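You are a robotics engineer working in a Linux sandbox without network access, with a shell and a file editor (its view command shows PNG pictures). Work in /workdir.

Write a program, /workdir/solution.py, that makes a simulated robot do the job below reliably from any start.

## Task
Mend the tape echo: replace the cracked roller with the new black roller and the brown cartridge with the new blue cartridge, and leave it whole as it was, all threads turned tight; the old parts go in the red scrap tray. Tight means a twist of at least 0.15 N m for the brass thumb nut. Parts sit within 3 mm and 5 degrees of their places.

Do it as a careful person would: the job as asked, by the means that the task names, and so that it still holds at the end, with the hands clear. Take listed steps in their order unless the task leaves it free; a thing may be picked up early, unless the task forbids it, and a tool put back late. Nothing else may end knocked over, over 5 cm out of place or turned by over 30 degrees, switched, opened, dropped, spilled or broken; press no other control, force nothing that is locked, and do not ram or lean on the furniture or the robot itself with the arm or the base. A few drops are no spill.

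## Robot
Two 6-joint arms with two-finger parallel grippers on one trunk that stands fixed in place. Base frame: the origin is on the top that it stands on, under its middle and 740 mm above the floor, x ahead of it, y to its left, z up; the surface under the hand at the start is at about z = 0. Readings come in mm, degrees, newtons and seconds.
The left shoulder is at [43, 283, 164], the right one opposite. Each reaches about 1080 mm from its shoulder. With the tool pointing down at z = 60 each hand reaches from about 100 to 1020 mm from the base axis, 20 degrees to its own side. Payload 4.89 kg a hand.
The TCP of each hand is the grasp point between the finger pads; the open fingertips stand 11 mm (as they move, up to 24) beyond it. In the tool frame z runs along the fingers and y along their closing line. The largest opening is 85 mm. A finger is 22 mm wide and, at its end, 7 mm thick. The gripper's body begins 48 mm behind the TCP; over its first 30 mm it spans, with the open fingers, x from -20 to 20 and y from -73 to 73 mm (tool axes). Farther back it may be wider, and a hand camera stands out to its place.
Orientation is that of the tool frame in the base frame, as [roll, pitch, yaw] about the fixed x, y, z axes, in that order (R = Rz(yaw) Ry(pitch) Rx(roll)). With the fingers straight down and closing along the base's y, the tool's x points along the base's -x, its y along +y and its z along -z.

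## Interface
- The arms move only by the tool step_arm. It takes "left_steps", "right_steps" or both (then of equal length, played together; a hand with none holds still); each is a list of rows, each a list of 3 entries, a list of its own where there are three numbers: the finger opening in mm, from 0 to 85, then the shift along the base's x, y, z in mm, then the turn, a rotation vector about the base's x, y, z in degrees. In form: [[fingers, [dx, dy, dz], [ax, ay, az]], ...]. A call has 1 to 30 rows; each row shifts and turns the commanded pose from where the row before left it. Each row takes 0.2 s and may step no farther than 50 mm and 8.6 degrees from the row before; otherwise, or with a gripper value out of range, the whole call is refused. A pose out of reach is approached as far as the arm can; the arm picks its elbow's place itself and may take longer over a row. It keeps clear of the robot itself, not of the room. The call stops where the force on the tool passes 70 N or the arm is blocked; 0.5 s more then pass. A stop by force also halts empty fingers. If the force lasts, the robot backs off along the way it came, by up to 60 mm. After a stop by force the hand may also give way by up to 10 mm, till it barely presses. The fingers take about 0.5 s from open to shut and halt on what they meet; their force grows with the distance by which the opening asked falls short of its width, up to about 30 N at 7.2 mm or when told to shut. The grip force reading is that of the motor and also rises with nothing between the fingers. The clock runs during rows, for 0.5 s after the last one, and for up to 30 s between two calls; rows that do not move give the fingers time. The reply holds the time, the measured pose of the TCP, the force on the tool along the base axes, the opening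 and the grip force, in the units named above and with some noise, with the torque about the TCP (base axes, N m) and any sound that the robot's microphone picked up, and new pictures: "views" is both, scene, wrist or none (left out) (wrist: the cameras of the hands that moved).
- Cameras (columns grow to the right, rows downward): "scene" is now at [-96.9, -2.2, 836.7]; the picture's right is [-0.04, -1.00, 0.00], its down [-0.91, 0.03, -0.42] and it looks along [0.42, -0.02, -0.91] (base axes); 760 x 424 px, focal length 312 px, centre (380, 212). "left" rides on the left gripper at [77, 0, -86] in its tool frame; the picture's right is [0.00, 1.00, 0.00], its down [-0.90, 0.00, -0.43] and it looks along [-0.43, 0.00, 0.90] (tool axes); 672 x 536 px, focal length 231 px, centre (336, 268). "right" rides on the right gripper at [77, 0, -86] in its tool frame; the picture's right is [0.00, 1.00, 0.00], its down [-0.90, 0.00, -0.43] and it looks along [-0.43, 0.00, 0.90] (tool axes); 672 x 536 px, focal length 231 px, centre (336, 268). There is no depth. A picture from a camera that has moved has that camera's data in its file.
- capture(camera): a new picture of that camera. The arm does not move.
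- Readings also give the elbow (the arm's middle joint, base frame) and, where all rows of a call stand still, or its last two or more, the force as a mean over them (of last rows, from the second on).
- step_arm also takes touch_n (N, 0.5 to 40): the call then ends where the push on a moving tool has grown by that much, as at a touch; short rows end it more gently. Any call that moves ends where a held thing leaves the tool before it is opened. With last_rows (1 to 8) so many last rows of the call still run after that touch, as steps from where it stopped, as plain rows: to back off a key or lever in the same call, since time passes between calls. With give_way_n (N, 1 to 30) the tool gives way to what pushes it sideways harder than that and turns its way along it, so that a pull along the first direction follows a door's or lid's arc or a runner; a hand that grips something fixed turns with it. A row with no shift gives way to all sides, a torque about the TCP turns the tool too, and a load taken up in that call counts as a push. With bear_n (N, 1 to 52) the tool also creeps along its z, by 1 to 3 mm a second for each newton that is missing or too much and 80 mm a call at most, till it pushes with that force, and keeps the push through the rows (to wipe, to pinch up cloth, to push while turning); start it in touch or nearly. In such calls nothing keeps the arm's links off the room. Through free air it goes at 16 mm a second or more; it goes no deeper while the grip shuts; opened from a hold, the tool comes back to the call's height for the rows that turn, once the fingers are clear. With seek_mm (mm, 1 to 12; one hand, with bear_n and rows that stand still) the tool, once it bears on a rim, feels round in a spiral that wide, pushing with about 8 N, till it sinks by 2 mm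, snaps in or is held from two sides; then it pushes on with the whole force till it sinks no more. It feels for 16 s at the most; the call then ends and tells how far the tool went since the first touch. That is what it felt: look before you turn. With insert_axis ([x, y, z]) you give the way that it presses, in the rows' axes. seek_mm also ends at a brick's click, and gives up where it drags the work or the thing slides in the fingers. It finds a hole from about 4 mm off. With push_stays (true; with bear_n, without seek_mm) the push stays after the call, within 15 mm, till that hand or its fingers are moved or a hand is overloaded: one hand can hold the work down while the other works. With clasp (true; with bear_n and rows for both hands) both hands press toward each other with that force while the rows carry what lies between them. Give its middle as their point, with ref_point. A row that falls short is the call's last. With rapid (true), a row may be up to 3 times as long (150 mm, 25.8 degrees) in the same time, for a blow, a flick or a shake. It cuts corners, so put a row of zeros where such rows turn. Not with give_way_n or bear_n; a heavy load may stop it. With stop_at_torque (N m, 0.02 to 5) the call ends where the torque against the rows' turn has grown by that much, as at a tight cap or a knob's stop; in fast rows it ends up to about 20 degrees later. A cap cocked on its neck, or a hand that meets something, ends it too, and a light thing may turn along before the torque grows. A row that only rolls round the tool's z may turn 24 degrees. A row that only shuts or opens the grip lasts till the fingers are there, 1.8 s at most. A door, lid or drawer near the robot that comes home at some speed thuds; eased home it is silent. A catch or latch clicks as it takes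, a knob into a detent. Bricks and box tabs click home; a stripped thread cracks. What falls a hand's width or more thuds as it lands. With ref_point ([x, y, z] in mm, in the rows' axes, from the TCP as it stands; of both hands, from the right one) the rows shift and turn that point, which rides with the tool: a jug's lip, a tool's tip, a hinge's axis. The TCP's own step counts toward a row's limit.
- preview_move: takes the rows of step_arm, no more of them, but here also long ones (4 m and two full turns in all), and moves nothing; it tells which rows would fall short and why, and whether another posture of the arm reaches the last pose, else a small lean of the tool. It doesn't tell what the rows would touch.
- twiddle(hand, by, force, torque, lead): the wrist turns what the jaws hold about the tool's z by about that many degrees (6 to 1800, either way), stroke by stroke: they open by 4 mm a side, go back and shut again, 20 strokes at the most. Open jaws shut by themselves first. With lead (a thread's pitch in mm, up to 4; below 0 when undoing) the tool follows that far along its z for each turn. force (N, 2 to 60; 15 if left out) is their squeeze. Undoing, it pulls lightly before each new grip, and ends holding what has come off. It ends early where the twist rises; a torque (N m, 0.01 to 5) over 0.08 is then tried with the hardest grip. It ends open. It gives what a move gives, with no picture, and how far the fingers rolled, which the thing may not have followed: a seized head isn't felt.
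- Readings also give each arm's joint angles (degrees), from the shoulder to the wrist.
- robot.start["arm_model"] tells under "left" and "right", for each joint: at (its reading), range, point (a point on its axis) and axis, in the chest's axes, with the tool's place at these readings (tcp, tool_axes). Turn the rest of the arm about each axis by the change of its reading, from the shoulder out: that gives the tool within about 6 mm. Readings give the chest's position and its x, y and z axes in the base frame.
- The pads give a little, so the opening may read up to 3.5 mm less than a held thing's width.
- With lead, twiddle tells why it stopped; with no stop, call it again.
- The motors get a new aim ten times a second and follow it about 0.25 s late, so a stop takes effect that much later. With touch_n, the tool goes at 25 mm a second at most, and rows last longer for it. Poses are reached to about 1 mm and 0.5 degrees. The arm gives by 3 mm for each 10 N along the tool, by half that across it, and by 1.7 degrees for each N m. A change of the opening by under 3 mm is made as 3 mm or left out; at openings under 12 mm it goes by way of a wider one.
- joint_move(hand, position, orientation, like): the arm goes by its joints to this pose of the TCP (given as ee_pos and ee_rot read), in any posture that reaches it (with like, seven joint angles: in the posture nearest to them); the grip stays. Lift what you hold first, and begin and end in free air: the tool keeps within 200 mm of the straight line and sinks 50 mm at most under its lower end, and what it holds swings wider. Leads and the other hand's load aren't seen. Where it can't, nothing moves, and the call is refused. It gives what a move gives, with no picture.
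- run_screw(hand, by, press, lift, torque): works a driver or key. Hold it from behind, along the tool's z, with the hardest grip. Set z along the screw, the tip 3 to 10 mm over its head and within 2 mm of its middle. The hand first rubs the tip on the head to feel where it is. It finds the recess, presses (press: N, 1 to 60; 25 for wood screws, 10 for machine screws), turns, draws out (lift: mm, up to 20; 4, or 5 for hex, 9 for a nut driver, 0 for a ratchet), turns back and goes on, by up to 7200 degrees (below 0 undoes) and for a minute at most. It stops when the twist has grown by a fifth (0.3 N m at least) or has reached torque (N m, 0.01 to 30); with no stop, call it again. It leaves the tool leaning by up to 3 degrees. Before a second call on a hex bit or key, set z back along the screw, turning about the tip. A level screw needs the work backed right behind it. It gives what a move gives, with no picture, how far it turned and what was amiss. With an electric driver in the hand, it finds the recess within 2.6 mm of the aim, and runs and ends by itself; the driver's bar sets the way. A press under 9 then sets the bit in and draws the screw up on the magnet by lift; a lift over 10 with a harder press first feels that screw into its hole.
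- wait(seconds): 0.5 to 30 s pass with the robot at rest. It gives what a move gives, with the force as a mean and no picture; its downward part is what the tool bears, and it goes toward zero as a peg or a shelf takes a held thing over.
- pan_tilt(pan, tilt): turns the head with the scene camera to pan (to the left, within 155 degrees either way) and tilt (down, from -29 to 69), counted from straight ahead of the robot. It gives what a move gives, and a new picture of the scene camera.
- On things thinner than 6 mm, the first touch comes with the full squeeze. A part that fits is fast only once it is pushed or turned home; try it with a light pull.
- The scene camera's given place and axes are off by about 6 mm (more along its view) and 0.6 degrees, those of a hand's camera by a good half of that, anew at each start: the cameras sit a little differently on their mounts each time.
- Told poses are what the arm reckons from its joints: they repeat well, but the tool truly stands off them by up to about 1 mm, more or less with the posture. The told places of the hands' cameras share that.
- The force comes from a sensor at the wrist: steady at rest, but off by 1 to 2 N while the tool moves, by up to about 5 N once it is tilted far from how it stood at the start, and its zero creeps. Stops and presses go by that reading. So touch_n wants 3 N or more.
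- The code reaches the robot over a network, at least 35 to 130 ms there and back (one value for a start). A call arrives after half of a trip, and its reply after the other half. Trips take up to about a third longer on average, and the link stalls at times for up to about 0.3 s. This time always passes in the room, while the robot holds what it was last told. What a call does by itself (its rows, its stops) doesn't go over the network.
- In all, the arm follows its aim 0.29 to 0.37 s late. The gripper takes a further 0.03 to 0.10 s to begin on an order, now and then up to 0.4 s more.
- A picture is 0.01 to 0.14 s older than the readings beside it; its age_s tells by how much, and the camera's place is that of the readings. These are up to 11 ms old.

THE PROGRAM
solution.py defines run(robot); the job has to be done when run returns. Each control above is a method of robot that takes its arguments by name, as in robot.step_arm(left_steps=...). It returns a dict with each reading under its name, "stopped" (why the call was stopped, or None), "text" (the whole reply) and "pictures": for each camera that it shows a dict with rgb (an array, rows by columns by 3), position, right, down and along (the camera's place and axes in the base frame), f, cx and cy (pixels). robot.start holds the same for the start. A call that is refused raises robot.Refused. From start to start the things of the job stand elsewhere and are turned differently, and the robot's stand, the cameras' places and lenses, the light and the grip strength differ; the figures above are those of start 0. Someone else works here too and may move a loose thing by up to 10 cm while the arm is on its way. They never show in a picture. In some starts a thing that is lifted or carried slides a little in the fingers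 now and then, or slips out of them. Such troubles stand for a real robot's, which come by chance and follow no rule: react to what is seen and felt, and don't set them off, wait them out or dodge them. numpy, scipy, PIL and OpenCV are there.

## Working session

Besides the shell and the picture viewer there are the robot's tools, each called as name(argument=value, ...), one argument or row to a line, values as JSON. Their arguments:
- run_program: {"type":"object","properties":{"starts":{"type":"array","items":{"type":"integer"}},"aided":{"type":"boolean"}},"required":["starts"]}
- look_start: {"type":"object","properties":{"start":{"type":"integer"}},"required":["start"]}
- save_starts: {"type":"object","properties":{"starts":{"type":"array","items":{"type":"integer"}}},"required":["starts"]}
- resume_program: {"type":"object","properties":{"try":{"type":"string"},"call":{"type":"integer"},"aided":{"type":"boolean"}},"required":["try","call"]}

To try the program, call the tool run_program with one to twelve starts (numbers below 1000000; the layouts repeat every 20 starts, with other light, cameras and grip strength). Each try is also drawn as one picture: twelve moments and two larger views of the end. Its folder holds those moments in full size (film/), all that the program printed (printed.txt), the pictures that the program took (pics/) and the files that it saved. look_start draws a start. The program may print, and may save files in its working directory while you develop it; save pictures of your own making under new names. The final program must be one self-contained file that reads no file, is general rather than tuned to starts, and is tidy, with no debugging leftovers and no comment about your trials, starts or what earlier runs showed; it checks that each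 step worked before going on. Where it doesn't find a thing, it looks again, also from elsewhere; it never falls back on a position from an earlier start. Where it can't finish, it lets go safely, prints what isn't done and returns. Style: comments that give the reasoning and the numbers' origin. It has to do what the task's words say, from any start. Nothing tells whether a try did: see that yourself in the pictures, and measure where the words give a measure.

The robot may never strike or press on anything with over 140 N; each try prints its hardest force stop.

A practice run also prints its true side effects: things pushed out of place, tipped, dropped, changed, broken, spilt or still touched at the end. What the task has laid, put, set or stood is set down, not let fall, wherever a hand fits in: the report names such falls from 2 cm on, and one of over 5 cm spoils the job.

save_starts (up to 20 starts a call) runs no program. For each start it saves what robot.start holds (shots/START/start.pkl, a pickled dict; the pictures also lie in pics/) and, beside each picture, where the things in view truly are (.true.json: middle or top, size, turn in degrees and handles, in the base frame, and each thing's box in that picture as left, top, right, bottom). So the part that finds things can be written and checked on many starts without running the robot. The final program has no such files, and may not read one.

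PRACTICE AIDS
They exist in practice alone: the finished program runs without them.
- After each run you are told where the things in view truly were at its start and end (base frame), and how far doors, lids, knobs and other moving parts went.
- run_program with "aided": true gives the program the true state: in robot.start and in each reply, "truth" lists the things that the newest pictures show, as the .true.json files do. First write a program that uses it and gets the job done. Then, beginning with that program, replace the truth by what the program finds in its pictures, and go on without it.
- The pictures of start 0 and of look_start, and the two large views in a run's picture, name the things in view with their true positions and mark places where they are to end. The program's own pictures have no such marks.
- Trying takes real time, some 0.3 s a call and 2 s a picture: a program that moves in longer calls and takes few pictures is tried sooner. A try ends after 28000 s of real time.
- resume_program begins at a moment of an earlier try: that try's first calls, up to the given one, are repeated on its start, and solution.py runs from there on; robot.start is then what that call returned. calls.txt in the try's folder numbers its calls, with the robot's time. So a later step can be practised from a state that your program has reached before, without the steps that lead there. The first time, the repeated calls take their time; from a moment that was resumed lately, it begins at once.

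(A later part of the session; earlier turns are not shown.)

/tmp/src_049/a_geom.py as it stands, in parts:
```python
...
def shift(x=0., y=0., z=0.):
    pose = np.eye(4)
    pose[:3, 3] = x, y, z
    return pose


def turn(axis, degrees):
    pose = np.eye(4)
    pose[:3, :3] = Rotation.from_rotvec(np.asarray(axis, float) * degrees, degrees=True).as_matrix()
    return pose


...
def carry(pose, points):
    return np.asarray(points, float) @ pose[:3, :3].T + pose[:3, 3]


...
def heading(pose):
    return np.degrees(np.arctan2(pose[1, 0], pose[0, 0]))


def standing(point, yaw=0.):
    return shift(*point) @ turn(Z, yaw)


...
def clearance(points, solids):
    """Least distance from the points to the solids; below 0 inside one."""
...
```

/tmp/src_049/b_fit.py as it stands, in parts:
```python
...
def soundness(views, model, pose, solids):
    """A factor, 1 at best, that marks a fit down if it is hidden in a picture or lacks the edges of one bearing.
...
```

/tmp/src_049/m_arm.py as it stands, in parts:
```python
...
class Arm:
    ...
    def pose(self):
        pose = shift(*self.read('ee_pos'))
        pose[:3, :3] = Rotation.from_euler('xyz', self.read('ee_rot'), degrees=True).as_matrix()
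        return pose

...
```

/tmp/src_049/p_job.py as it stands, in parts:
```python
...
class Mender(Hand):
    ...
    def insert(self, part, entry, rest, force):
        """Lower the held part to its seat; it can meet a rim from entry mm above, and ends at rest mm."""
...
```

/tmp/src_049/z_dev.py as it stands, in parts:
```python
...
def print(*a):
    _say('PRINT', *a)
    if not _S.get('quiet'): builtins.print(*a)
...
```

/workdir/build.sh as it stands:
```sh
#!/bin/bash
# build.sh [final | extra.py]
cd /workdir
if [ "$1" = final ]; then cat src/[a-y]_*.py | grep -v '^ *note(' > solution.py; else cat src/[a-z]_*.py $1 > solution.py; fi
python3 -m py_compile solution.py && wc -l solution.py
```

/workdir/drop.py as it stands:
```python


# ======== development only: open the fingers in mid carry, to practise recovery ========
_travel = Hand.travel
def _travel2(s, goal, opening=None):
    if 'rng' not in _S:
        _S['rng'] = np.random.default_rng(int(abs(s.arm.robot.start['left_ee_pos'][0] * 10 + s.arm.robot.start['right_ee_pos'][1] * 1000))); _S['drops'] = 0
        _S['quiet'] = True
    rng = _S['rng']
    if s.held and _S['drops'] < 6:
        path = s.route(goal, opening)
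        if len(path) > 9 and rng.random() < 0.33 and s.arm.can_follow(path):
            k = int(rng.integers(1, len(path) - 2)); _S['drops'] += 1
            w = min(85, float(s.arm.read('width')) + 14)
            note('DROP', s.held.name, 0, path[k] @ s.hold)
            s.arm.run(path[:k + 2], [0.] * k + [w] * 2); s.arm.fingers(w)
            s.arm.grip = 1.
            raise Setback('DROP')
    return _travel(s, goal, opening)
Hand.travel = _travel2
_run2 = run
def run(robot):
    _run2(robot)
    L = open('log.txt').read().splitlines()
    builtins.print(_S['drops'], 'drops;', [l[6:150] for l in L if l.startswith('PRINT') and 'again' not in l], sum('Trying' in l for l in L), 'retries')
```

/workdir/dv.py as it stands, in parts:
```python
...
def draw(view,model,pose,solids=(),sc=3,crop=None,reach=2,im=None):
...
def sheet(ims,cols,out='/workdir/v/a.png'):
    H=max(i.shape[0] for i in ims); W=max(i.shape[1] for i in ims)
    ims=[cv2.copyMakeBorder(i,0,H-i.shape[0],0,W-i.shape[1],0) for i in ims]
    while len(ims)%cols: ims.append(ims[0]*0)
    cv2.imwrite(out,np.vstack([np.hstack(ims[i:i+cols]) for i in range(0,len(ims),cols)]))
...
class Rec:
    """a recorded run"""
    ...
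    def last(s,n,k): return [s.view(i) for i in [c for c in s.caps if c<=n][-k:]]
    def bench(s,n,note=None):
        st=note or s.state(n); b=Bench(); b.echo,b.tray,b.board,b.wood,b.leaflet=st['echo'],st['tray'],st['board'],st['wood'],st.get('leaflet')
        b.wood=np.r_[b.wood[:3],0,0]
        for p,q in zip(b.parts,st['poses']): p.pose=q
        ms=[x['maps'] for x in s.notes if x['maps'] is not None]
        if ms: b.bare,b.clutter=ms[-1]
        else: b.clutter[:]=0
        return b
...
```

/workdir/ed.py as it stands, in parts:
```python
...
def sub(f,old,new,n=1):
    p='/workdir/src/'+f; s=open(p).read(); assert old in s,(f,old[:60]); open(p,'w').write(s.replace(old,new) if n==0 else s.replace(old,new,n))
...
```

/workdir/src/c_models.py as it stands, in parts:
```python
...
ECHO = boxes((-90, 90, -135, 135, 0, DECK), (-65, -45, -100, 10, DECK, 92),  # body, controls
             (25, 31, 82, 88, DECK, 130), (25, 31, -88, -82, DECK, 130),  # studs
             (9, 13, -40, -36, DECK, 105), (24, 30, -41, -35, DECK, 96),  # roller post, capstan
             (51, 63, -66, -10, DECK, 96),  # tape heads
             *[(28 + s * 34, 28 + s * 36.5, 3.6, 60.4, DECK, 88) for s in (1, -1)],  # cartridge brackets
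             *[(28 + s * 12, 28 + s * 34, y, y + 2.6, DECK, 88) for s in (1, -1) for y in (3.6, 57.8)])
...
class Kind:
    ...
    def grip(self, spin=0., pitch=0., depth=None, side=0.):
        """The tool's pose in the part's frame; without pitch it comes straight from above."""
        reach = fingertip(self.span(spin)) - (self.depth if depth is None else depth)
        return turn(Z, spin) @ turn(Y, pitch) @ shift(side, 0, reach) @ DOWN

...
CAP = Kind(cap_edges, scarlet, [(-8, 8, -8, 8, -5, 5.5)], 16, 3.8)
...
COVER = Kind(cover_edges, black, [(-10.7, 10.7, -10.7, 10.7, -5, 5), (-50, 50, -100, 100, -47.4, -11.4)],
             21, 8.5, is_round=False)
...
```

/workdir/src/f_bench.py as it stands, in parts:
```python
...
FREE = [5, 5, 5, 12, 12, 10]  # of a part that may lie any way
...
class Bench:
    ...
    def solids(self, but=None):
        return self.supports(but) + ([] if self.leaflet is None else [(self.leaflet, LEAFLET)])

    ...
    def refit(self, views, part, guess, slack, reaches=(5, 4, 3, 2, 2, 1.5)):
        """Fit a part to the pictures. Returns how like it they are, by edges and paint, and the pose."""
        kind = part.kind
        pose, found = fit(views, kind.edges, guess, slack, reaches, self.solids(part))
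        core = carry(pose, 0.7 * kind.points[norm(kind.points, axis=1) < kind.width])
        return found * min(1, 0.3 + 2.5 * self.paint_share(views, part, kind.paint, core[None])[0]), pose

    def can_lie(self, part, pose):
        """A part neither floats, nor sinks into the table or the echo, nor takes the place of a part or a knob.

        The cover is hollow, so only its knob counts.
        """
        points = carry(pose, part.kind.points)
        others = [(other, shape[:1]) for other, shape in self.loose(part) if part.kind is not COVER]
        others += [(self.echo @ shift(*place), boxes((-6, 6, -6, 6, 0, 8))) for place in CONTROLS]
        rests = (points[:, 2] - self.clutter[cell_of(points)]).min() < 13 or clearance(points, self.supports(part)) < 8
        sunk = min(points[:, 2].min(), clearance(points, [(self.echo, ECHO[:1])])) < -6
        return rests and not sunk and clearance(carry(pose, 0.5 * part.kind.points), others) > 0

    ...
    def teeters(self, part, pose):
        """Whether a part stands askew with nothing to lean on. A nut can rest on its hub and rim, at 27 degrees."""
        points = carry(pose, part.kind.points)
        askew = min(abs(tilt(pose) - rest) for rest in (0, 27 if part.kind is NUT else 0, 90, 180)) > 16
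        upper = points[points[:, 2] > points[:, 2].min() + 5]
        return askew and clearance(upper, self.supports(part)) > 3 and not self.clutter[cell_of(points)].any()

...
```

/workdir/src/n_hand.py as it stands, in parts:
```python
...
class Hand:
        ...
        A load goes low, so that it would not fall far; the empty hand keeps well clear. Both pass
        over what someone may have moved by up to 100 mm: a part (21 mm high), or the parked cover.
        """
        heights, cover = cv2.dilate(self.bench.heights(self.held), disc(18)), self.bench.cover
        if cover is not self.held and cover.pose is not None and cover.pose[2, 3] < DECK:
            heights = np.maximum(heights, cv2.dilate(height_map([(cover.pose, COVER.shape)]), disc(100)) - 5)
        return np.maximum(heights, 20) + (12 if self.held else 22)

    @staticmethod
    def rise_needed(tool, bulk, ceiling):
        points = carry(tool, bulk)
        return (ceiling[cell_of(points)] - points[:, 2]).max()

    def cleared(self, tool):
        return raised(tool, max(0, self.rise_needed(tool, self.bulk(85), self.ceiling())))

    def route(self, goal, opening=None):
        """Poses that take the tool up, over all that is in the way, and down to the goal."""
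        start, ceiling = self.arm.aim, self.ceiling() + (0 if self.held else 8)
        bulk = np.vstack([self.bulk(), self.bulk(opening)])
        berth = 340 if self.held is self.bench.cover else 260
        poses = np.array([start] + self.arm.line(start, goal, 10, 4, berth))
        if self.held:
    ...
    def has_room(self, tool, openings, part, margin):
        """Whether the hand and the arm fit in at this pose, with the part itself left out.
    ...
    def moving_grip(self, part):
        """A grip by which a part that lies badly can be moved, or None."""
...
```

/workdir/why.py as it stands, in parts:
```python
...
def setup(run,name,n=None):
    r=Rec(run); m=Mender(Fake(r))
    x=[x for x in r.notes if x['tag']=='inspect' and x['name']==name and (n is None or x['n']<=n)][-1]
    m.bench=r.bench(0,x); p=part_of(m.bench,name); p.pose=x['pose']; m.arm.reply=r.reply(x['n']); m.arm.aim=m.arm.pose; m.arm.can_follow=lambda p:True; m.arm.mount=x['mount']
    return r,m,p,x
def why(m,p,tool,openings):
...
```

```bash
cd /workdir; cat > /tmp/g1.py <<'E'
import sys; sys.path.insert(0,'/workdir')
from why import *
r,m,p,x=setup('052_start60012','red cap',613)
b=m.bench
print('echo',b.echo[:3,3],heading(b.echo),'leaflet',b.leaflet[:3,3],heading(b.leaflet))
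print('cap in echo',carry(inv(b.echo),p.pose[:3,3]),'in leaflet',carry(inv(b.leaflet),p.pose[:3,3]))
for spin in range(-180,180,15):
    g=CAP.grip(heading(b.echo)-heading(p.pose)+spin)
    print(spin,why(m,p,p.pose@g,(16,25)))
E
python3 /tmp/g1.py
```

```text
echo [189.81  36.17  -0.51] 12.732420920764307 leaflet [329.34  30.45   0.07] -0.47641774607192067
cap in echo [113.44 -14.39   5.51] in leaflet [-25.84  16.47   4.93]
-180 {'echo': (np.float64(3.4), np.float64(3.4)), 'leaflet': (np.float64(-13.4), np.float64(-13.4)), 'links': 40, 'clut': 26, 'z': np.float64(1.2)}
-165 {'echo': (np.float64(-10.5), np.float64(-10.5)), 'leaflet': (np.float64(-9.6), np.float64(-9.6)), 'links': 40, 'clut': 26, 'z': np.float64(1.2)}
-150 {'echo': (np.float64(-22.1), np.float64(-22.1)), 'brown cartridge': (np.float64(6.9), np.float64(6.9)), 'leaflet': (np.float64(-7.4), np.float64(-7.4)), 'links': 40, 'clut': 26, 'z': np.float64(1.2)}
-135 {'echo': (np.float64(-23.3), np.float64(-23.3)), 'brown cartridge': (np.float64(-1.6), np.float64(-1.6)), 'leaflet': (np.float64(-12.7), np.float64(-12.7)), 'links': 40, 'clut': 26, 'z': np.float64(1.2)}
-120 {'echo': (np.float64(-23.3), np.float64(-23.3)), 'brown cartridge': (np.float64(0.2), np.float64(0.2)), 'leaflet': (np.float64(-12.8), np.float64(-12.8)), 'links': 40, 'clut': 26, 'z': np.float64(1.2)}
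-105 {'echo': (np.float64(-23.3), np.float64(-23.3)), 'brown cartridge': (np.float64(0.3), np.float64(0.3)), 'leaflet': (np.float64(-11.3), np.float64(-11.3)), 'links': 40, 'clut': 26, 'z': np.float64(1.2)}
-90 {'echo': (np.float64(-23.3), np.float64(-23.3)), 'brown cartridge': (np.float64(1.4), np.float64(1.4)), 'leaflet': (np.float64(-12.8), np.float64(-12.8)), 'links': 40, 'clut': 26, 'z': np.float64(1.2)}
-75 {'echo': (np.float64(-23.3), np.float64(-23.3)), 'leaflet': (np.float64(-12.8), np.float64(-12.8)), 'links': 40, 'clut': 26, 'z': np.float64(1.2)}
-60 {'echo': (np.float64(-23.3), np.float64(-23.3)), 'brown cartridge': (np.float64(4.4), np.float64(4.4)), 'leaflet': (np.float64(-9.0), np.float64(-9.0)), 'links': 40, 'clut': 26, 'z': np.float64(1.2)}
-45 {'echo': (np.float64(-23.3), np.float64(-23.3)), 'brown cartridge': (np.float64(4.4), np.float64(4.4)), 'leaflet': (np.float64(-0.9), np.float64(-0.9)), 'links': 40, 'clut': 26, 'z': np.float64(1.2)}
-30 {'echo': (np.float64(-22.1), np.float64(-22.1)), 'brown cartridge': (np.float64(4.4), np.float64(4.4)), 'leaflet': (np.float64(7.9), np.float64(10.4)), 'links': 40, 'clut': 26, 'z': np.float64(1.2)}
-15 {'echo': (np.float64(-10.5), np.float64(-10.5)), 'brown cartridge': (np.float64(4.4), np.float64(4.4)), 'links': 40, 'clut': 26, 'z': np.float64(1.2)}
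0 {'echo': (np.float64(3.4), np.float64(3.4)), 'brown cartridge': (np.float64(4.4), np.float64(4.4)), 'links': 40, 'clut': 26, 'z': np.float64(1.2)}
15 {'echo': (np.float64(-10.5), np.float64(-10.5)), 'leaflet': (np.float64(1.5), np.float64(1.5)), 'links': 40, 'clut': 26, 'z': np.float64(1.2)}
30 {'echo': (np.float64(-22.1), np.float64(-22.1)), 'brown cartridge': (np.float64(6.9), np.float64(6.9)), 'leaflet': (np.float64(-7.4), np.float64(-7.4)), 'links': 40, 'clut': 26, 'z': np.float64(1.2)}
45 {'echo': (np.float64(-23.3), np.float64(-23.3)), 'brown cartridge': (np.float64(-1.6), np.float64(-1.6)), 'leaflet': (np.float64(-12.7), np.float64(-12.7)), 'links': 40, 'clut': 26, 'z': np.float64(1.2)}
60 {'echo': (np.float64(-23.3), np.float64(-23.3)), 'brown cartridge': (np.float64(0.2), np.float64(0.2)), 'leaflet': (np.float64(-12.8), np.float64(-12.8)), 'links': 40, 'clut': 26, 'z': np.float64(1.2)}
75 {'echo': (np.float64(-23.3), np.float64(-23.3)), 'brown cartridge': (np.float64(0.3), np.float64(0.3)), 'leaflet': (np.float64(-11.3), np.float64(-11.3)), 'links': 40, 'clut': 26, 'z': np.float64(1.2)}
90 {'echo': (np.float64(-23.3), np.float64(-23.3)), 'brown cartridge': (np.float64(1.4), np.float64(1.4)), 'leaflet': (np.float64(-12.8), np.float64(-12.8)), 'links': 40, 'clut': 26, 'z': np.float64(1.2)}
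105 {'echo': (np.float64(-23.3), np.float64(-23.3)), 'leaflet': (np.float64(-12.8), np.float64(-12.8)), 'links': 40, 'clut': 26, 'z': np.float64(1.2)}
120 {'echo': (np.float64(-23.3), np.float64(-23.3)), 'leaflet': (np.float64(-9.0), np.float64(-9.0)), 'posture': None, 'clut': 26, 'z': np.float64(1.2)}
135 {'echo': (np.float64(-23.3), np.float64(-23.3)), 'leaflet': (np.float64(-7.7), np.float64(-7.7)), 'posture': None, 'clut': 26, 'z': np.float64(1.2)}
150 {'echo': (np.float64(-22.1), np.float64(-22.1)), 'leaflet': (np.float64(-13.1), np.float64(-13.1)), 'links': 40, 'clut': 26, 'z': np.float64(1.2)}
165 {'echo': (np.float64(-10.5), np.float64(-10.5)), 'leaflet': (np.float64(-11.8), np.float64(-11.8)), 'links': 40, 'clut': 26, 'z': np.float64(1.2)}
```

View /workdir/runs/052_start60012/film/11_1394s.png

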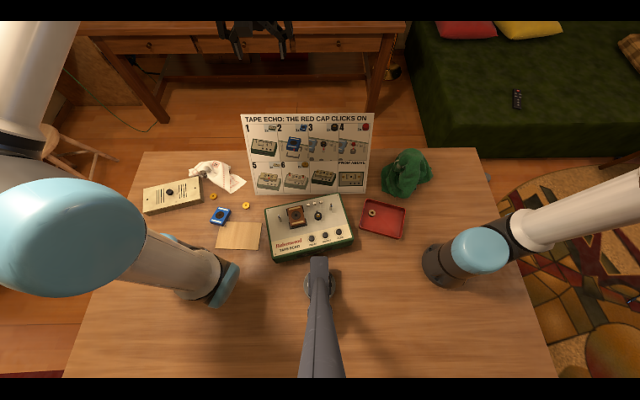

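```bash
cd /workdir; cat > /tmp/g1.py <<'E'
import sys; sys.path.insert(0,'/workdir')
from why import *
r,m,p,x=setup('052_start60012','red cap',613)
b=m.bench
def f(d): return {k:(tuple(map(float,v)) if isinstance(v,tuple) else v) for k,v in d.items()}
for spin in (-30,-15,0):
  for pitch in (-30,-20,-10,0,10,20,30):
    g=CAP.grip(spin,pitch); t=p.pose@g
    print(spin,pitch,f(why(m,p,t,(16,25))),m.has_room(t,(16,25),p,.8),m.has_room(t@shift(z=-40),(25,),p,2.8))
t=time.time(); print(m.moving_grip(p),time.time()-t)
E
python3 /tmp/g1.py; sed -n 405,420p runs/052_start60012/log.txt | cut -c1-220
```

```text
-30 -30 {'echo': (-37.4, -37.4), 'new roller': (-4.6, -4.6), 'brown cartridge': (-9.9, -9.9), 'links': 10, 'clut': 21, 'z': np.float64(-3.8)} False False
-30 -20 {'echo': (-26.4, -26.4), 'new roller': (8.8, 8.8), 'brown cartridge': (-9.7, -9.7), 'links': 24, 'clut': 23, 'z': np.float64(-2.3)} False False
-30 -10 {'echo': (-17.7, -17.7), 'new roller': (8.9, 8.9), 'brown cartridge': (-9.5, -9.5), 'links': 37, 'clut': 24, 'z': np.float64(-0.7)} False False
-30 0 {'echo': (-8.1, -8.1), 'brown cartridge': (4.4, 4.4), 'links': 40, 'clut': 26, 'z': np.float64(1.2)} False True
-30 10 {'echo': (0.9, 0.9), 'leaflet': (7.3, 11.5), 'links': -2, 'clut': 24, 'z': np.float64(-0.7)} False True
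-30 20 {'echo': (7.8, 10.3), 'leaflet': (-3.1, -3.1), 'links': -58, 'clut': 23, 'z': np.float64(-2.3)} False False
-30 30 {'echo': (8.1, 19.7), 'leaflet': (-22.0, -22.0), 'links': -131, 'clut': 21, 'z': np.float64(-3.8)} False False
-15 -30 {'echo': (-37.4, -37.4), 'new roller': (-5.1, -5.1), 'brown cartridge': (-9.9, -9.9), 'links': -15, 'clut': 21, 'z': np.float64(-3.8)} False False
-15 -20 {'echo': (-20.1, -20.1), 'new roller': (-6.0, -6.0), 'brown cartridge': (-3.4, -3.4), 'links': 24, 'clut': 23, 'z': np.float64(-2.3)} False False
-15 -10 {'echo': (-10.1, -10.1), 'new roller': (-6.0, -6.0), 'brown cartridge': (3.0, 3.0), 'links': 37, 'clut': 24, 'z': np.float64(-0.7)} False False
-15 0 {'echo': (0.8, 0.8), 'brown cartridge': (5.2, 5.2), 'leaflet': (8.3, 11.1), 'links': 40, 'clut': 26, 'z': np.float64(1.2)} False True
-15 10 {'leaflet': (0.6, 0.6), 'links': -2, 'clut': 24, 'z': np.float64(-0.7)} False True
-15 20 {'leaflet': (-9.0, -9.0), 'links': -58, 'clut': 23, 'z': np.float64(-2.3)} False False
-15 30 {'leaflet': (-25.6, -25.6), 'links': -128, 'clut': 21, 'z': np.float64(-3.8)} False False
0 -30 {'echo': (-37.4, -37.4), 'new roller': (-2.4, -2.4), 'brown cartridge': (-9.9, -9.9), 'leaflet': (5.7, 23.1), 'links': -15, 'clut': 21, 'z': np.float64(-3.8)} False False
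0 -20 {'echo': (-28.4, -28.4), 'new roller': (-1.6, -1.6), 'brown cartridge': (-9.6, -9.6), 'leaflet': (5.4, 15.9), 'links': -1, 'clut': 23, 'z': np.float64(-2.3)} False False
0 -10 {'echo': (-21.0, -21.0), 'new roller': (-6.0, -6.0), 'brown cartridge': (0.4, 0.4), 'leaflet': (5.5, 7.6), 'links': 37, 'clut': 24, 'z': np.float64(-0.7)} False False
0 0 {'echo': (-12.8, -12.8), 'leaflet': (-0.3, -0.3), 'links': 40, 'clut': 26, 'z': np.float64(1.2)} False True
0 10 {'echo': (-3.9, -3.9), 'leaflet': (-8.7, -8.7), 'links': -2, 'clut': 24, 'z': np.float64(-0.7)} False False
0 20 {'echo': (5.2, 5.2), 'leaflet': (-16.4, -16.4), 'links': -45, 'clut': 23, 'z': np.float64(-2.3)} False False
0 30 {'echo': (6.5, 14.4), 'leaflet': (-23.6, -23.6), 'links': -108, 'clut': 21, 'z': np.float64(-3.8)} False False
None 64.04219222068787
601 t1016 step 4 [209.2, 1.4, 149.5] [-180.0, 0.2, -167.4] F [-0.4, 0.6, 0.3] w 36.8 
603 t1018 step 7 [208.4, 1.3, 162.9] [-179.9, 0.1, -179.9] F [0.5, 0.6, 1.1] w 84.8 
606 t1020 step 5 [278.7, 1.6, 189.6] [-179.9, 0.1, -179.9] F [-0.5, 0.4, 0.3] w 84.8 
  * 607 inspect new roller 0.94 [209.3   2.1  88.3] tilt 0.0 yaw 12.6 | err [ 0.3  1.1 -1.7] t0 y73.0
  * 607 echo echo 0.92 [189.8  36.2  -0.5] tilt 0.0 yaw 12.7 | err [ 0.8  1.2 -0.5] t0 y-77.0 [ 0.15  0.24 -0.   -0.   -0.    0.03]
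  * 607 seated new roller 0.00 [209.3   2.1  88.3] tilt 0.0 yaw 12.6 | err [ 0.3  1.1 -1.7] t0 y73.0 [ 0.65 -0.7   0.01]
  * 607 done fit the new roller  
609 t1024 step 16 [303.3, 117.4, 137.1] [179.8, 0.0, -90.0] F [-0.5, 0.5, 0.7] w 84.8 
612 t1030 step 24 [303.5, 47.2, 137.0] [-180.0, 0.2, 120.1] F [-0.4, 0.5, 0.6] w 84.8 
  * 613 inspect red cap 0.92 [303.6  47.1   5. ] tilt 0.0 yaw 30.4 | err [ 0.6  0.1 -0.5] t0 y-70.0
PRINT Trying again: the fingers cannot get at the red cap.
615 t1062 step 3 [303.7, 47.0, 167.0] [-180.0, 0.2, 120.1] F [-0.1, 0.2, 0.7] w 84.8 
617 t1064 step 5 [303.6, 47.3, 136.9] [-180.0, 0.2, 120.1] F [-0.1, 0.4, 0.8] w 84.8 
620 t1067 step 13 [268.3, -13.3, 137.8] [180.0, 0.1, 60.0] F [0.1, 0.8, 0.7] w 84.8 
  * 621 inspect red cap 0.86 [303.9  47.    5. ] tilt 0.0 yaw 30.4 | err [ 0.9  0.  -0.5] t0 y-70.0
PRINT Trying again: the fingers cannot get at the red cap.
```

```bash
cd /workdir; cat ed.py; cat > /tmp/e.py <<'E'
import sys; sys.path.insert(0,'/workdir')
from ed import *
sub('src/n_hand.py','''    @staticmethod
    def freeing_grips(part):
        """Pinches from all sides, the narrowest first, to get a part away from what it has rolled against."""
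        ways = []
        for yaw, lean in itertools.product(range(-180, 180, 15), range(-45, 46, 15)):
            frame = inv(part.pose) @ standing(part.pose[:3, 3], yaw) @ turn(Y, lean)
''','''    def freeing_grips(self, part):
        """Pinches from all sides, the narrowest first, to get a part away from what it has rolled against.

        Their directions count from the echo's, since beside its walls the hand fits only when square to them.
        """
        ways = []
        for yaw, lean in itertools.product(range(-180, 180, 15), range(-45, 46, 15)):
            frame = inv(part.pose) @ standing(part.pose[:3, 3], heading(self.bench.echo) + yaw) @ turn(Y, lean)
''')
E
python3 /tmp/e.py; cat > /tmp/g1.py <<'E'
import sys; sys.path.insert(0,'/workdir')
from why import *
r,m,p,x=setup('052_start60012','red cap',613)
b=m.bench
def f(d): return {k:(tuple(map(float,v)) if isinstance(v,tuple) else v) for k,v in d.items()}
t=time.time(); g=m.moving_grip(p); print(g,time.time()-t)
if g: print(f(why(m,p,p.pose@g[0],g[1:])), p.pose@g[0])
E
python3 /tmp/g1.py
```

```text
"""tiny edit helpers"""
def sub(f,old,new,n=1):
    p='/workdir/src/'+f; s=open(p).read(); assert old in s,(f,old[:60]); open(p,'w').write(s.replace(old,new) if n==0 else s.replace(old,new,n))
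def between(f,a,b,new):
    p='/workdir/src/'+f; s=open(p).read(); i=s.index(a); j=len(s) if b is None else s.index(b,i+1); open(p,'w').write(s[:i]+new+s[j:])
None 68.63139200210571Traceback (most recent call last):
  File "/tmp/e.py", line 3, in <module>
    sub('src/n_hand.py','''    @staticmethod
    ~~~^^^^^^^^^^^^^^^^^^^^^^^^^^^^^^^^^^^^^
        def freeing_grips(part):
        ^^^^^^^^^^^^^^^^^^^^^^^^
    ...<11 lines>...
                frame = inv(part.pose) @ standing(part.pose[:3, 3], heading(self.bench.echo) + yaw) @ turn(Y, lean)
                ^^^^^^^^^^^^^^^^^^^^^^^^^^^^^^^^^^^^^^^^^^^^^^^^^^^^^^^^^^^^^^^^^^^^^^^^^^^^^^^^^^^^^^^^^^^^^^^^^^^
    ''')
    ^^^^
  File "/workdir/ed.py", line 3, in sub
    p='/workdir/src/'+f; s=open(p).read(); assert old in s,(f,old[:60]); open(p,'w').write(s.replace(old,new) if n==0 else s.replace(old,new,n))
                           ~~~~^^^
FileNotFoundError: [Errno 2] No such file or directory: '/workdir/src/src/n_hand.py'
```

```bash
cd /workdir; sed -i "s#'src/n_hand.py'#'n_hand.py'#" /tmp/e.py; python3 /tmp/e.py; python3 /tmp/g1.py
```

```text
(array([[-0.95,  0.3 ,  0.  ,  2.86],
       [ 0.3 ,  0.95, -0.  , -0.91],
       [-0.  , -0.  , -1.  , 22.7 ],
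       [ 0.  ,  0.  ,  0.  ,  1.  ]]), np.float64(15.244198715922604), np.float64(29.244198715922604)) 57.56256604194641
{'echo': (6.4, 6.4), 'brown cartridge': (6.2, 6.2), 'leaflet': (5.9, 10.1), 'links': 46, 'clut': 28, 'z': np.float64(3.0)} [[ -0.98  -0.22   0.   306.56]
 [ -0.22   0.98   0.    47.79]
 [ -0.    -0.    -1.    27.7 ]
 [  0.     0.     0.     1.  ]]
```

```bash
cd /workdir; ./build.sh drop.py
```

```text
2139 solution.py
```

run_program(
  starts=[60012,61004,61113,61209],
  aided=true,
)

```text
start 60012: the program ran to its end; ended at 1421 s after 894 calls; force stops 0; side effects: none; picture: runs/053_start60012/film.png
truly, at the start (base frame, mm): green tape echo middle [189.0, 35.0, 65.0], turned -77.0 degrees; new black roller middle [216.0, 283.0, 15.0], turned 73.0 degrees; blue cartridge middle [243.0, 352.0, 16.0], turned 75.0 degrees; cream head cover middle [216.0, 42.0, 107.0], turned -77.0 degrees; brass thumb nut middle [197.0, 125.0, 122.0], turned -77.0 degrees; brass thumb nut middle [235.0, -41.0, 122.0], turned -77.0 degrees; scrap tray top [226.0, -229.0, 4.0], turned -108.0 degrees; tape echo leaflet middle [430.0, 30.0, 133.0], turned -90.0 degrees; napkin middle [432.0, 412.0, 18.0], its own corners [[456.0, 521.0, 1.0], [412.0, 439.0, 2.0], [396.0, 280.0, 1.0], [484.0, 389.0, 1.0]], 26% lying open; green t-shirt middle [416.0, -347.0, 34.0], its own corners (two of the hem, then the upper outer ends) [[347.0, -347.0, 2.0], [404.0, -347.0, 1.0], [444.0, -441.0, 1.0], [357.0, -265.0, 5.0]], the middle of its top edge [507.0, -353.0, 2.0], 21% lying open
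truly, at the end (base frame, mm): green tape echo middle [189.0, 36.0, 65.0], turned -77.0 degrees; cream head cover middle [216.0, 42.0, 107.0], turned -77.0 degrees; brass thumb nut middle [197.0, 125.0, 122.0], turned -31.0 degrees; brass thumb nut middle [236.0, -41.0, 122.0], turned -48.0 degrees; cracked roller middle [216.0, -188.0, 11.0], turned 124.0 degrees; brown cartridge middle [224.0, -252.0, 14.0], turned -60.0 degrees; scrap tray top [226.0, -229.0, 4.0], turned -108.0 degrees; tape echo leaflet middle [430.0, 30.0, 133.0], turned -90.0 degrees
6 drops; ['The tape echo is mended, and the old parts are in the tray.'] 6 retries

start 61004: the program ran to its end; ended at 1017 s after 674 calls; force stops 0; side effects: none; picture: runs/053_start61004/film.png
truly, at the start (base frame, mm): green tape echo middle [208.0, -31.0, 65.0], turned -79.0 degrees; new black roller middle [331.0, 163.0, 15.0], turned -176.0 degrees; blue cartridge middle [332.0, 313.0, 17.0], turned -102.0 degrees; cream head cover middle [235.0, -26.0, 107.0], turned -79.0 degrees; brass thumb nut middle [219.0, 58.0, 122.0], turned -79.0 degrees; brass thumb nut middle [251.0, -109.0, 122.0], turned -79.0 degrees; scrap tray top [331.0, -275.0, 4.0], turned -90.0 degrees; green t-shirt middle [566.0, -397.0, 34.0], its own corners (two of the hem, then the upper outer ends) [[497.0, -397.0, 2.0], [554.0, -397.0, 1.0], [594.0, -491.0, 1.0], [507.0, -315.0, 5.0]], the middle of its top edge [657.0, -403.0, 2.0], 21% lying open; tape echo leaflet middle [580.0, -20.0, 133.0], turned -90.0 degrees; red scrap tray middle [331.0, -275.0, 13.0], turned -90.0 degrees; spares board middle [345.0, 232.0, 4.0], turned -87.0 degrees
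truly, at the end (base frame, mm): green tape echo middle [207.0, -31.0, 65.0], turned -79.0 degrees; cream head cover middle [235.0, -26.0, 107.0], turned -79.0 degrees; brass thumb nut middle [219.0, 58.0, 122.0], turned 87.0 degrees; brass thumb nut middle [251.0, -109.0, 122.0], turned -116.0 degrees; cracked roller middle [314.0, -236.0, 11.0], turned -74.0 degrees; brown cartridge middle [322.0, -300.0, 14.0], turned -90.0 degrees; scrap tray top [331.0, -276.0, 4.0], turned -90.0 degrees
5 drops; ['The tape echo is mended, and the old parts are in the tray.'] 5 retries

start 61113: the program ran to its end; ended at 1478 s after 967 calls; force stops 0; side effects: none; picture: runs/053_start61113/film.png
truly, at the start (base frame, mm): green tape echo middle [199.0, -3.0, 65.0], turned -87.0 degrees; new black roller middle [254.0, 168.0, 15.0], turned -36.0 degrees; blue cartridge middle [356.0, 171.0, 17.0], turned 103.0 degrees; cream head cover middle [227.0, -1.0, 107.0], turned -87.0 degrees; brass thumb nut middle [223.0, 84.0, 122.0], turned -87.0 degrees; brass thumb nut middle [231.0, -86.0, 122.0], turned -87.0 degrees; scrap tray top [343.0, -252.0, 4.0], turned -87.0 degrees; tape echo leaflet middle [536.0, -46.0, 133.0], turned -91.0 degrees; green t-shirt middle [516.0, -397.0, 34.0], its own corners (two of the hem, then the upper outer ends) [[447.0, -397.0, 2.0], [504.0, -397.0, 1.0], [544.0, -491.0, 1.0], [457.0, -315.0, 5.0]], the middle of its top edge [607.0, -403.0, 2.0], 21% lying open; napkin middle [532.0, 362.0, 18.0], its own corners [[556.0, 471.0, 1.0], [512.0, 389.0, 2.0], [496.0, 230.0, 1.0], [584.0, 339.0, 1.0]], 26% lying open; spares board middle [300.0, 230.0, 4.0], turned -90.0 degrees
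truly, at the end (base frame, mm): green tape echo middle [199.0, -3.0, 65.0], turned -87.0 degrees; cream head cover middle [228.0, -2.0, 107.0], turned -87.0 degrees; brass thumb nut middle [223.0, 84.0, 122.0], turned -4.0 degrees; brass thumb nut middle [231.0, -86.0, 122.0], turned -41.0 degrees; cracked roller middle [320.0, -211.0, 11.0], turned -36.0 degrees; brown cartridge middle [353.0, -268.0, 14.0], turned -90.0 degrees; scrap tray top [343.0, -252.0, 4.0], turned -87.0 degrees
6 drops; ['The tape echo is mended, and the old parts are in the tray.'] 6 retries

start 61209: the program ran to its end; ended at 1262 s after 608 calls; force stops 0; side effects: none; picture: runs/053_start61209/film.png
truly, at the start (base frame, mm): green tape echo middle [242.0, -60.0, 65.0], turned -88.0 degrees; new black roller middle [408.0, 124.0, 15.0], turned -78.0 degrees; blue cartridge middle [393.0, 232.0, 18.0], turned 169.0 degrees; cream head cover middle [270.0, -59.0, 107.0], turned -88.0 degrees; brass thumb nut middle [267.0, 26.0, 122.0], turned -88.0 degrees; brass thumb nut middle [273.0, -144.0, 122.0], turned -88.0 degrees; scrap tray top [380.0, -319.0, 4.0], turned -105.0 degrees; tape echo leaflet middle [633.0, -78.0, 133.0], turned -91.0 degrees; red scrap tray middle [380.0, -319.0, 13.0], turned -105.0 degrees; spares board middle [370.0, 178.0, 4.0], turned -96.0 degrees; green t-shirt middle [616.0, -447.0, 34.0], its own corners (two of the hem, then the upper outer ends) [[547.0, -447.0, 2.0], [604.0, -447.0, 1.0], [645.0, -541.0, 1.0], [557.0, -365.0, 5.0]], the middle of its top edge [707.0, -452.0, 2.0], 21% lying open; napkin middle [632.0, 312.0, 18.0], its own corners [[656.0, 421.0, 1.0], [612.0, 339.0, 2.0], [596.0, 180.0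, 1.0], [684.0, 289.0, 1.0]], 26% lying open
truly, at the end (base frame, mm): green tape echo middle [242.0, -60.0, 65.0], turned -88.0 degrees; new black roller middle [254.0, -97.0, 90.0], turned -77.0 degrees; blue cartridge middle [268.0, -27.0, 90.0], turned 92.0 degrees; cream head cover middle [302.0, 83.0, 86.0], turned -85.0 degrees; red roller cap middle [254.0, -98.0, 102.0], turned -91.0 degrees; brass thumb nut middle [254.0, 126.0, 7.0], turned 17.0 degrees; brass thumb nut middle [436.0, -101.0, 7.0], turned 67.0 degrees; cracked roller middle [369.0, -275.0, 11.0], turned -74.0 degrees; brown cartridge middle [377.0, -340.0, 14.0], turned -90.0 degrees; scrap tray top [380.0, -319.0, 4.0], turned -105.0 degrees
4 drops; ['Stopped: the cover is not to be seen. Not done: put on the cover; tighten the left thumb nut; tighten the right thumb nut; check on the cracked '] 4 retries
```

```bash
cd /workdir; grep -n "DROP cover" runs/053_start61209/log.txt; n=$(grep -n "DROP cover" runs/053_start61209/log.txt | tail -1 | cut -d: -f1); sed -n "$((n-6)),$((n+70))p" runs/053_start61209/log.txt | cut -c1-200 | grep -v " step [0-9]* \[" ; ls runs/053_start61209/film
```

```text
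356:  * 482 DROP cover 0.00 [295.3  64.3 188.5] tilt 0.0 yaw 1.6 | err [ -72.7 -340.7  141.1] t0 y-90.0
477 t675 step 9 touch_n=6 [367.7, 404.5, 63.3] [179.9, 0.0, -179.7] F [0.9, 0.0, 0.9] w 35.1 
  * 478 confirm cover 0.75 [367.2 404.7  47.3] tilt 0.1 yaw 0.1 | err [-0.7  0.7 -0.1] t0 y-90.0
  * 480 hold cover 0.91 [367.4 404.9  46.5] tilt 0.0 yaw 0.1 | err [-0.6 -0.1 -0.9] t0 y-90.0 [ 0.21  0.42 -0.74 -0.02  0.07 -0.01]
481 t678 step 4 touch_n=20 [367.2, 404.2, 78.2] [179.9, 0.0, -179.7] F [0.4, 0.4, -1.5] w 21.9 
  * 482 DROP cover 0.00 [295.3  64.3 188.5] tilt 0.0 yaw 1.6 | err [ -72.7 -340.7  141.1] t0 y-90.0
PRINT Trying again: DROP.
  * 493 inspect cover 0.36 [308.3  91.8 102.5] tilt 30.1 yaw 176.5 | err [-0.3  0.9 -1.2] t30 y-85.0
  * 508 inspect cover 0.37 [308.4  91.7 102.5] tilt 30.2 yaw 176.6 | err [-0.2  0.8 -1.2] t30 y-85.0
  * 514 inspect cover 0.11 [ 528.8 -387.    63. ] tilt 9.0 yaw 58.2 | err [ 224.2 -468.2  -43.1] t30 y-85.0
  * 520 inspect cover 0.12 [311.3  93.6  97.9] tilt 26.0 yaw 165.9 | err [ 7.1  2.  -6.5] t30 y-85.0
  * 526 inspect cover 0.03 [108.5 483.3  47.5] tilt 0.0 yaw 1.1 | err [-193.5  400.3  -58.9] t30 y-85.0
  * 532 inspect cover 0.19 [307.4  92.1 104.4] tilt 28.2 yaw 177.2 | err [1.4 0.3 0.4] t30 y-85.0
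  * 538 inspect cover 0.10 [ 546.6 -286.9   94.1] tilt 57.2 yaw 178.4 | err [ 261.7 -370.    -2.9] t30 y-85.0
  * 544 inspect cover 0.06 [ 533.2 -411.4   68.3] tilt 57.1 yaw -91.0 | err [ 231.3 -477.3  -28.8] t30 y-85.0
  * 568 inspect cover 0.37 [308.4  91.8 102.5] tilt 30.2 yaw 176.6 | err [-0.2  1.  -1.1] t30 y-85.0
  * 574 inspect cover 0.36 [308.2  92.2 102.6] tilt 30.2 yaw 176.6 | err [-0.4  1.3 -1. ] t30 y-85.0
  * 580 inspect cover 0.12 [ 545.1 -299.    81.8] tilt 57.5 yaw -178.0 | err [ 260.3 -382.4  -15.2] t30 y-85.0
  * 586 inspect cover 0.13 [306.4  92.1 103.9] tilt 27.7 yaw 178.0 | err [ 2.5 -0.2 -0.2] t30 y-85.0
  * 592 inspect cover 0.13 [305.3  92.2 103.1] tilt 23.2 yaw -179.6 | err [ 2.2  1.2 -1.6] t30 y-85.0
  * 598 inspect cover 0.03 [521.3 199.4  54.7] tilt 4.8 yaw 91.4 | err [218.5 118.  -51.6] t30 y-85.0
  * 604 inspect cover 0.12 [ 545.1 -305.7   71.8] tilt 50.9 yaw 165.9 | err [ 258.6 -392.3  -27. ] t30 y-85.0
  * 604 trace Traceback (most recent call last):
  File "solution.py", line 2050, in run
    mender.attempt(to_do[0][1])
    ~~~~~~~~~~~~~~^^^^^^^^^^^^^
  File "solution.py", line 1733, in attempt
    return step()
  File "solution.py", line 1995, in install
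    self.locate(part)
    ~~~~~~~~~~~^^^^^^
  File "solution.py", line 1407, in locate
    raise Lost(f'the {part.name} is not to be seen')
00_0s.png
01_49s.png
02_96s.png
03_140s.png
04_201s.png
05_281s.png
06_349s.png
07_488s.png
08_671s.png
09_874s.png
10_1078s.png
11_1262s.png
```

```bash
cd /workdir; cat seq.py; cat seq2.py; cat id2.py; cat deck.py
```

```text
"""seq.py run from to: thumbnails of the pictures numbered from..to"""
import sys,glob,os,cv2,numpy as np
from dv import sheet,label
ims=[]
for a in sys.argv[1:]:
    run,lo,hi=a.split(':')
    for f in sorted(glob.glob('/workdir/runs/%s/pics/*_left.png'%run),key=lambda f:int(os.path.basename(f).split('_')[0])):
        n=int(os.path.basename(f).split('_')[0])
        if int(lo)<=n<=int(hi): ims.append(label(cv2.resize(cv2.imread(f)[::-1,::-1][130:,90:580],(270,224),interpolation=cv2.INTER_AREA),'%s %d'%(run[9:],n)))
sheet(ims,7)
"""seq2.py run:from:to : zoom on the reddest blob near the middle of each picture"""
import sys,glob,os,cv2,numpy as np
from dv import sheet,label
ims=[]
run,lo,hi=sys.argv[1].split(':')
for f in sorted(glob.glob('/workdir/runs/%s/pics/*_left.png'%run),key=lambda f:int(os.path.basename(f).split('_')[0])):
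    n=int(os.path.basename(f).split('_')[0])
    if not int(lo)<=n<=int(hi): continue
    im=cv2.imread(f)[::-1,::-1].copy(); l=np.log(im.astype('f')+6); d=l[...,2]-l[...,1]; m=(d>np.median(d)+.4)&(l[...,1]-l[...,0]<.6)
    _,_,st,c=cv2.connectedComponentsWithStats(m.astype('u1')); k=[(np.hypot(*(p-(336,280))),i) for i,p in enumerate(c) if i and 100<st[i,4]<2500]
    p=c[min(k)[1]] if k else (336,268)
    ims.append(label(cv2.resize(cv2.getRectSubPix(im,(80,80),(float(p[0]),float(p[1]))),(160,160),interpolation=cv2.INTER_CUBIC),str(n)))
sheet(ims,11)
"""id2.py runs...: identify again after drops, with the guess that the program had"""
from dv import *
import time
KEY={'red cap':'roller cap','new roller':'black roller','cover':'head cover'}; OFF={'nut':-1.6,'head cover':-20.4,'roller cap':.5}
pat=sys.argv[1]
for run in sys.argv[2:]:
    R=Rec(run); seen=set()
    for x in R.notes:
        if x['tag']!='inspect' or not any(q in x['name'] for q in pat.split(',')): continue
        n=x['n']; b=R.bench(n,x); p=part_of(b,x['name']); key='nut' if 'nut' in p.name else KEY.get(p.name,p.name)
        caps=[c for c in R.caps if c<=n][-2:]
        ts=[t for c in caps for t in tr(R.calls[c][2].get('truth') or [],key)]
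        if not ts: continue
        mid=np.mean([R.reply(c)['left_ee_pos'] for c in caps],0); t=min(ts,key=lambda t:norm((t['centre']-mid)[:2]))
        if norm((t['centre']-mid)[:2])>90: continue
        old=norm(carry(x['pose'],OFF.get(key,0)*Z)-t['centre'])
        odd=t['tilt']>4 and not (key.endswith('roller') and t['tilt']>176) or old>3
        tag=(p.name,tuple(t['centre']),x['score']>.6)
        if not odd or sum(s==tag for s in seen)>0 and old<3: continue
        seen.add(tag); V=R.last(n,2)
        guess=shift(*(np.array(t["centre"])+((9,-7,0) if not p.kind.is_round else (4,-3,4)))); t0=time.time(); l,P=b.identify(V,p,guess); dt=time.time()-t0
        print(run[1:3],run[9:],n,p.name[:12],'old %.2f t%.0f e%.0f | new %.2f t%.0f e%.1f | true t%s z%s'%(x['score'],tilt(x['pose']),old,l,tilt(P),norm(carry(P,OFF.get(key,0)*Z)-t['centre']),t['tilt'],t['centre'][2]),'%.0fs'%dt,flush=True)
"""deck.py runs...: the last picture of the open deck, and the last of the tray"""
from dv import *
import json
E={}
for d in sorted(glob.glob('/workdir/runs/03[0-9]_*')+glob.glob('/workdir/runs/04[0-2]_*')):
    k=int(d.split('start')[1])%20
    if k not in E and os.path.exists(d+'/rec.pkl'):
        xs=[x['echo'] for x in Rec(os.path.basename(d)).notes if x['tag']=='calibrate' and x['score']>.65]
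        if xs: E[k]=xs[-1]
ims=[]
for run in sys.argv[1:]:
    run=os.path.basename(run); e=E[int(run.split('start')[1])%20]
    for f in sorted(glob.glob('/workdir/runs/%s/pics/*_left.png'%run),key=lambda f:-int(os.path.basename(f).split('_')[0])):
        j=json.load(open(f[:-3]+'json')); im=cv2.imread(f)
        pos=np.array(j['position'] if 'position' in j else j['camera']['position'],float)
        if norm(pos-carry(e,(28,0,200)))>190: continue
        pic=dict(j,rgb=im[...,::-1]); pic.setdefault('f',231); v=View(pic,np.eye(4))
        P=carry(e,[(28+x,32+y,100) for x in(-17,17) for y in(-19,19)]); cap=carry(e,[(11,-38,107)])
        if not v.sees(np.vstack([P,cap]),border=25).all(): continue
        c=v.pick(v.rgb,v.project(P)[None])[0]; r=v.pick(v.rgb,v.project(cap)[None])[0,0]
        if (c[:,2]>c[:,0]*1.0).sum()>=2 and r[0]>1.2*r[1]:
            m=v.project(carry(e,(22,0,95))); ims.append(label(cv2.resize(cv2.getRectSubPix(im,(300,300),(float(m[0]),float(m[1])))[::-1,::-1],(330,330)),run[9:]+' '+os.path.basename(f)[:3])); break
    else: print('none',run)
sheet(ims,5)
```

```bash
cd /workdir; cat > /tmp/g2.py <<'E'
import sys; sys.path.insert(0,'/workdir')
from dv import *
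R=Rec('053_start61209'); x=[x for x in R.notes if x['tag']=='inspect' and x['n']==493][0]
b=R.bench(493,x); p=b.cover; V=R.last(493,2); P=x['pose']
pts=carry(P,COVER.points)
print('refit',b.refit(V,p,P,FREE)[0],'can_lie',b.can_lie(p,P),'sound',soundness(V,COVER.edges,P,b.solids(p)),'z',pts[:,2].min(),'echo',clearance(pts,[(b.echo,ECHO[:1])]),'teeters',b.teeters(p,P))
sheet([draw(v,COVER.edges,P,b.solids(p),sc=1) for v in V],2)
E
python3 /tmp/g2.py
```

```text
refit 0.8966347930262991 can_lie False sound 1.0 z 6.961585795682737 echo -16.29787549941365 teeters False
```

View /workdir/v/a.png

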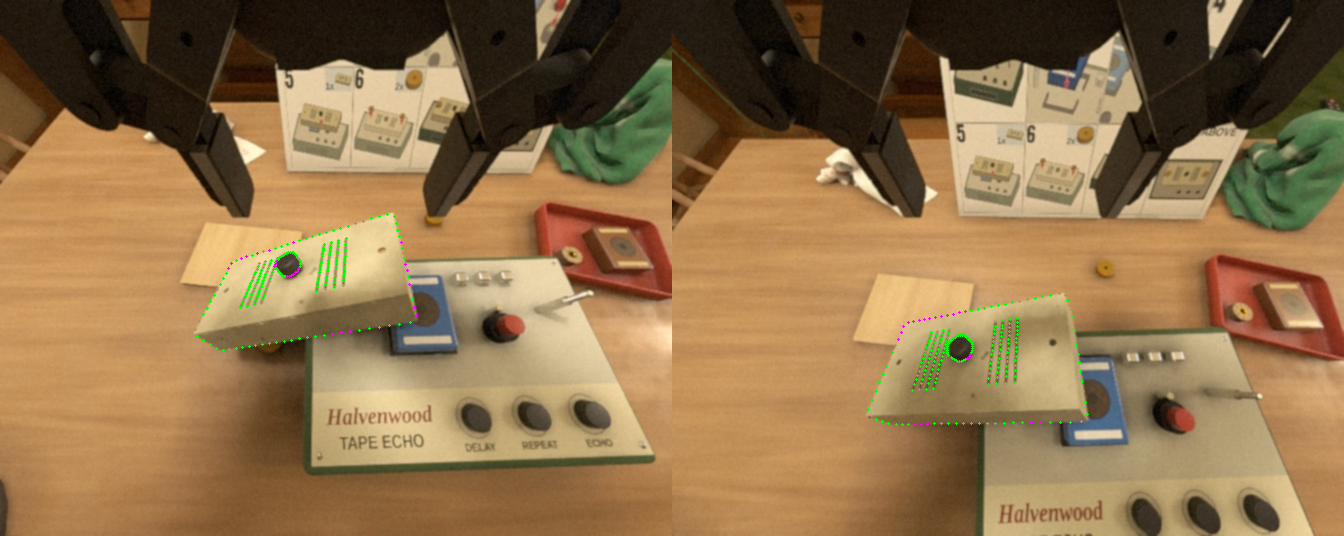

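```bash
cd /workdir; cat > /tmp/e.py <<'E'
import sys; sys.path.insert(0,'/workdir')
from ed import *
sub('f_bench.py','''        The cover is hollow, so only its knob counts.
        """
        points = carry(pose, part.kind.points)
''','''        The cover is hollow from 15 mm under its origin: it can hold parts, or hang on a corner of the echo.
        """
        points = carry(pose, part.kind.points)
        solid = points[part.kind.points[:, 2] > -15]
''')
sub('f_bench.py','''clearance(points, [(self.echo, ECHO[:1])])) < -6''','''clearance(solid, [(self.echo, ECHO[:1])])) < -6''')
E
python3 /tmp/e.py; python3 /tmp/g2.py; cat > /tmp/g1.py <<'E'
import sys; sys.path.insert(0,'/workdir')
from why import *
r,m,p,x=setup('053_start61209','cover',493)
def f(d): return {k:(tuple(map(float,v)) if isinstance(v,tuple) else v) for k,v in d.items()}
t=time.time(); g=m.moving_grip(p); print(g,time.time()-t)
if g: print(f(why(m,p,p.pose@g[0],g[1:])), p.pose@g[0])
E
python3 /tmp/g1.py; (timeout 500 python3 id2.py cover $(cd runs; ls -d 05[0-3]_* 04[4-6]_* 2>/dev/null | while read d; do [ -f $d/rec.pkl ] && echo $d; done) 2>&1 | cut -c1-150 | head -40)
```

```text
refit 0.8966347930262991 can_lie True sound 1.0 z 6.961585795682737 echo -16.29787549941365 teeters False
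(array([[ 0.71,  0.71, -0.  ,  0.  ],
       [ 0.71, -0.71, -0.  ,  0.  ],
       [-0.  ,  0.  , -1.  , 16.01],
       [ 0.  ,  0.  ,  0.  ,  1.  ]]), 21, 35) 0.29581475257873535
{'links': 199, 'clut': 114, 'z': np.float64(88.9)} [[ -0.61  -0.72  -0.32 313.38]
 [ -0.61   0.69  -0.39  97.96]
 [  0.5   -0.04  -0.86 116.33]
 [  0.     0.     0.     1.  ]]
52 60305 571 cover old 0.89 t27 e0 | new 0.89 t27 e0.4 | true t27 z69.0 9s
53 61209 493 cover old 0.36 t30 e1 | new 0.90 t30 e1.5 | true t30 z86.0 45s
```

```bash
cd /workdir; ./build.sh final >/dev/null; cp solution.py /tmp/final_054pre.py; ./build.sh drop.py
```

```text
2140 solution.py
```

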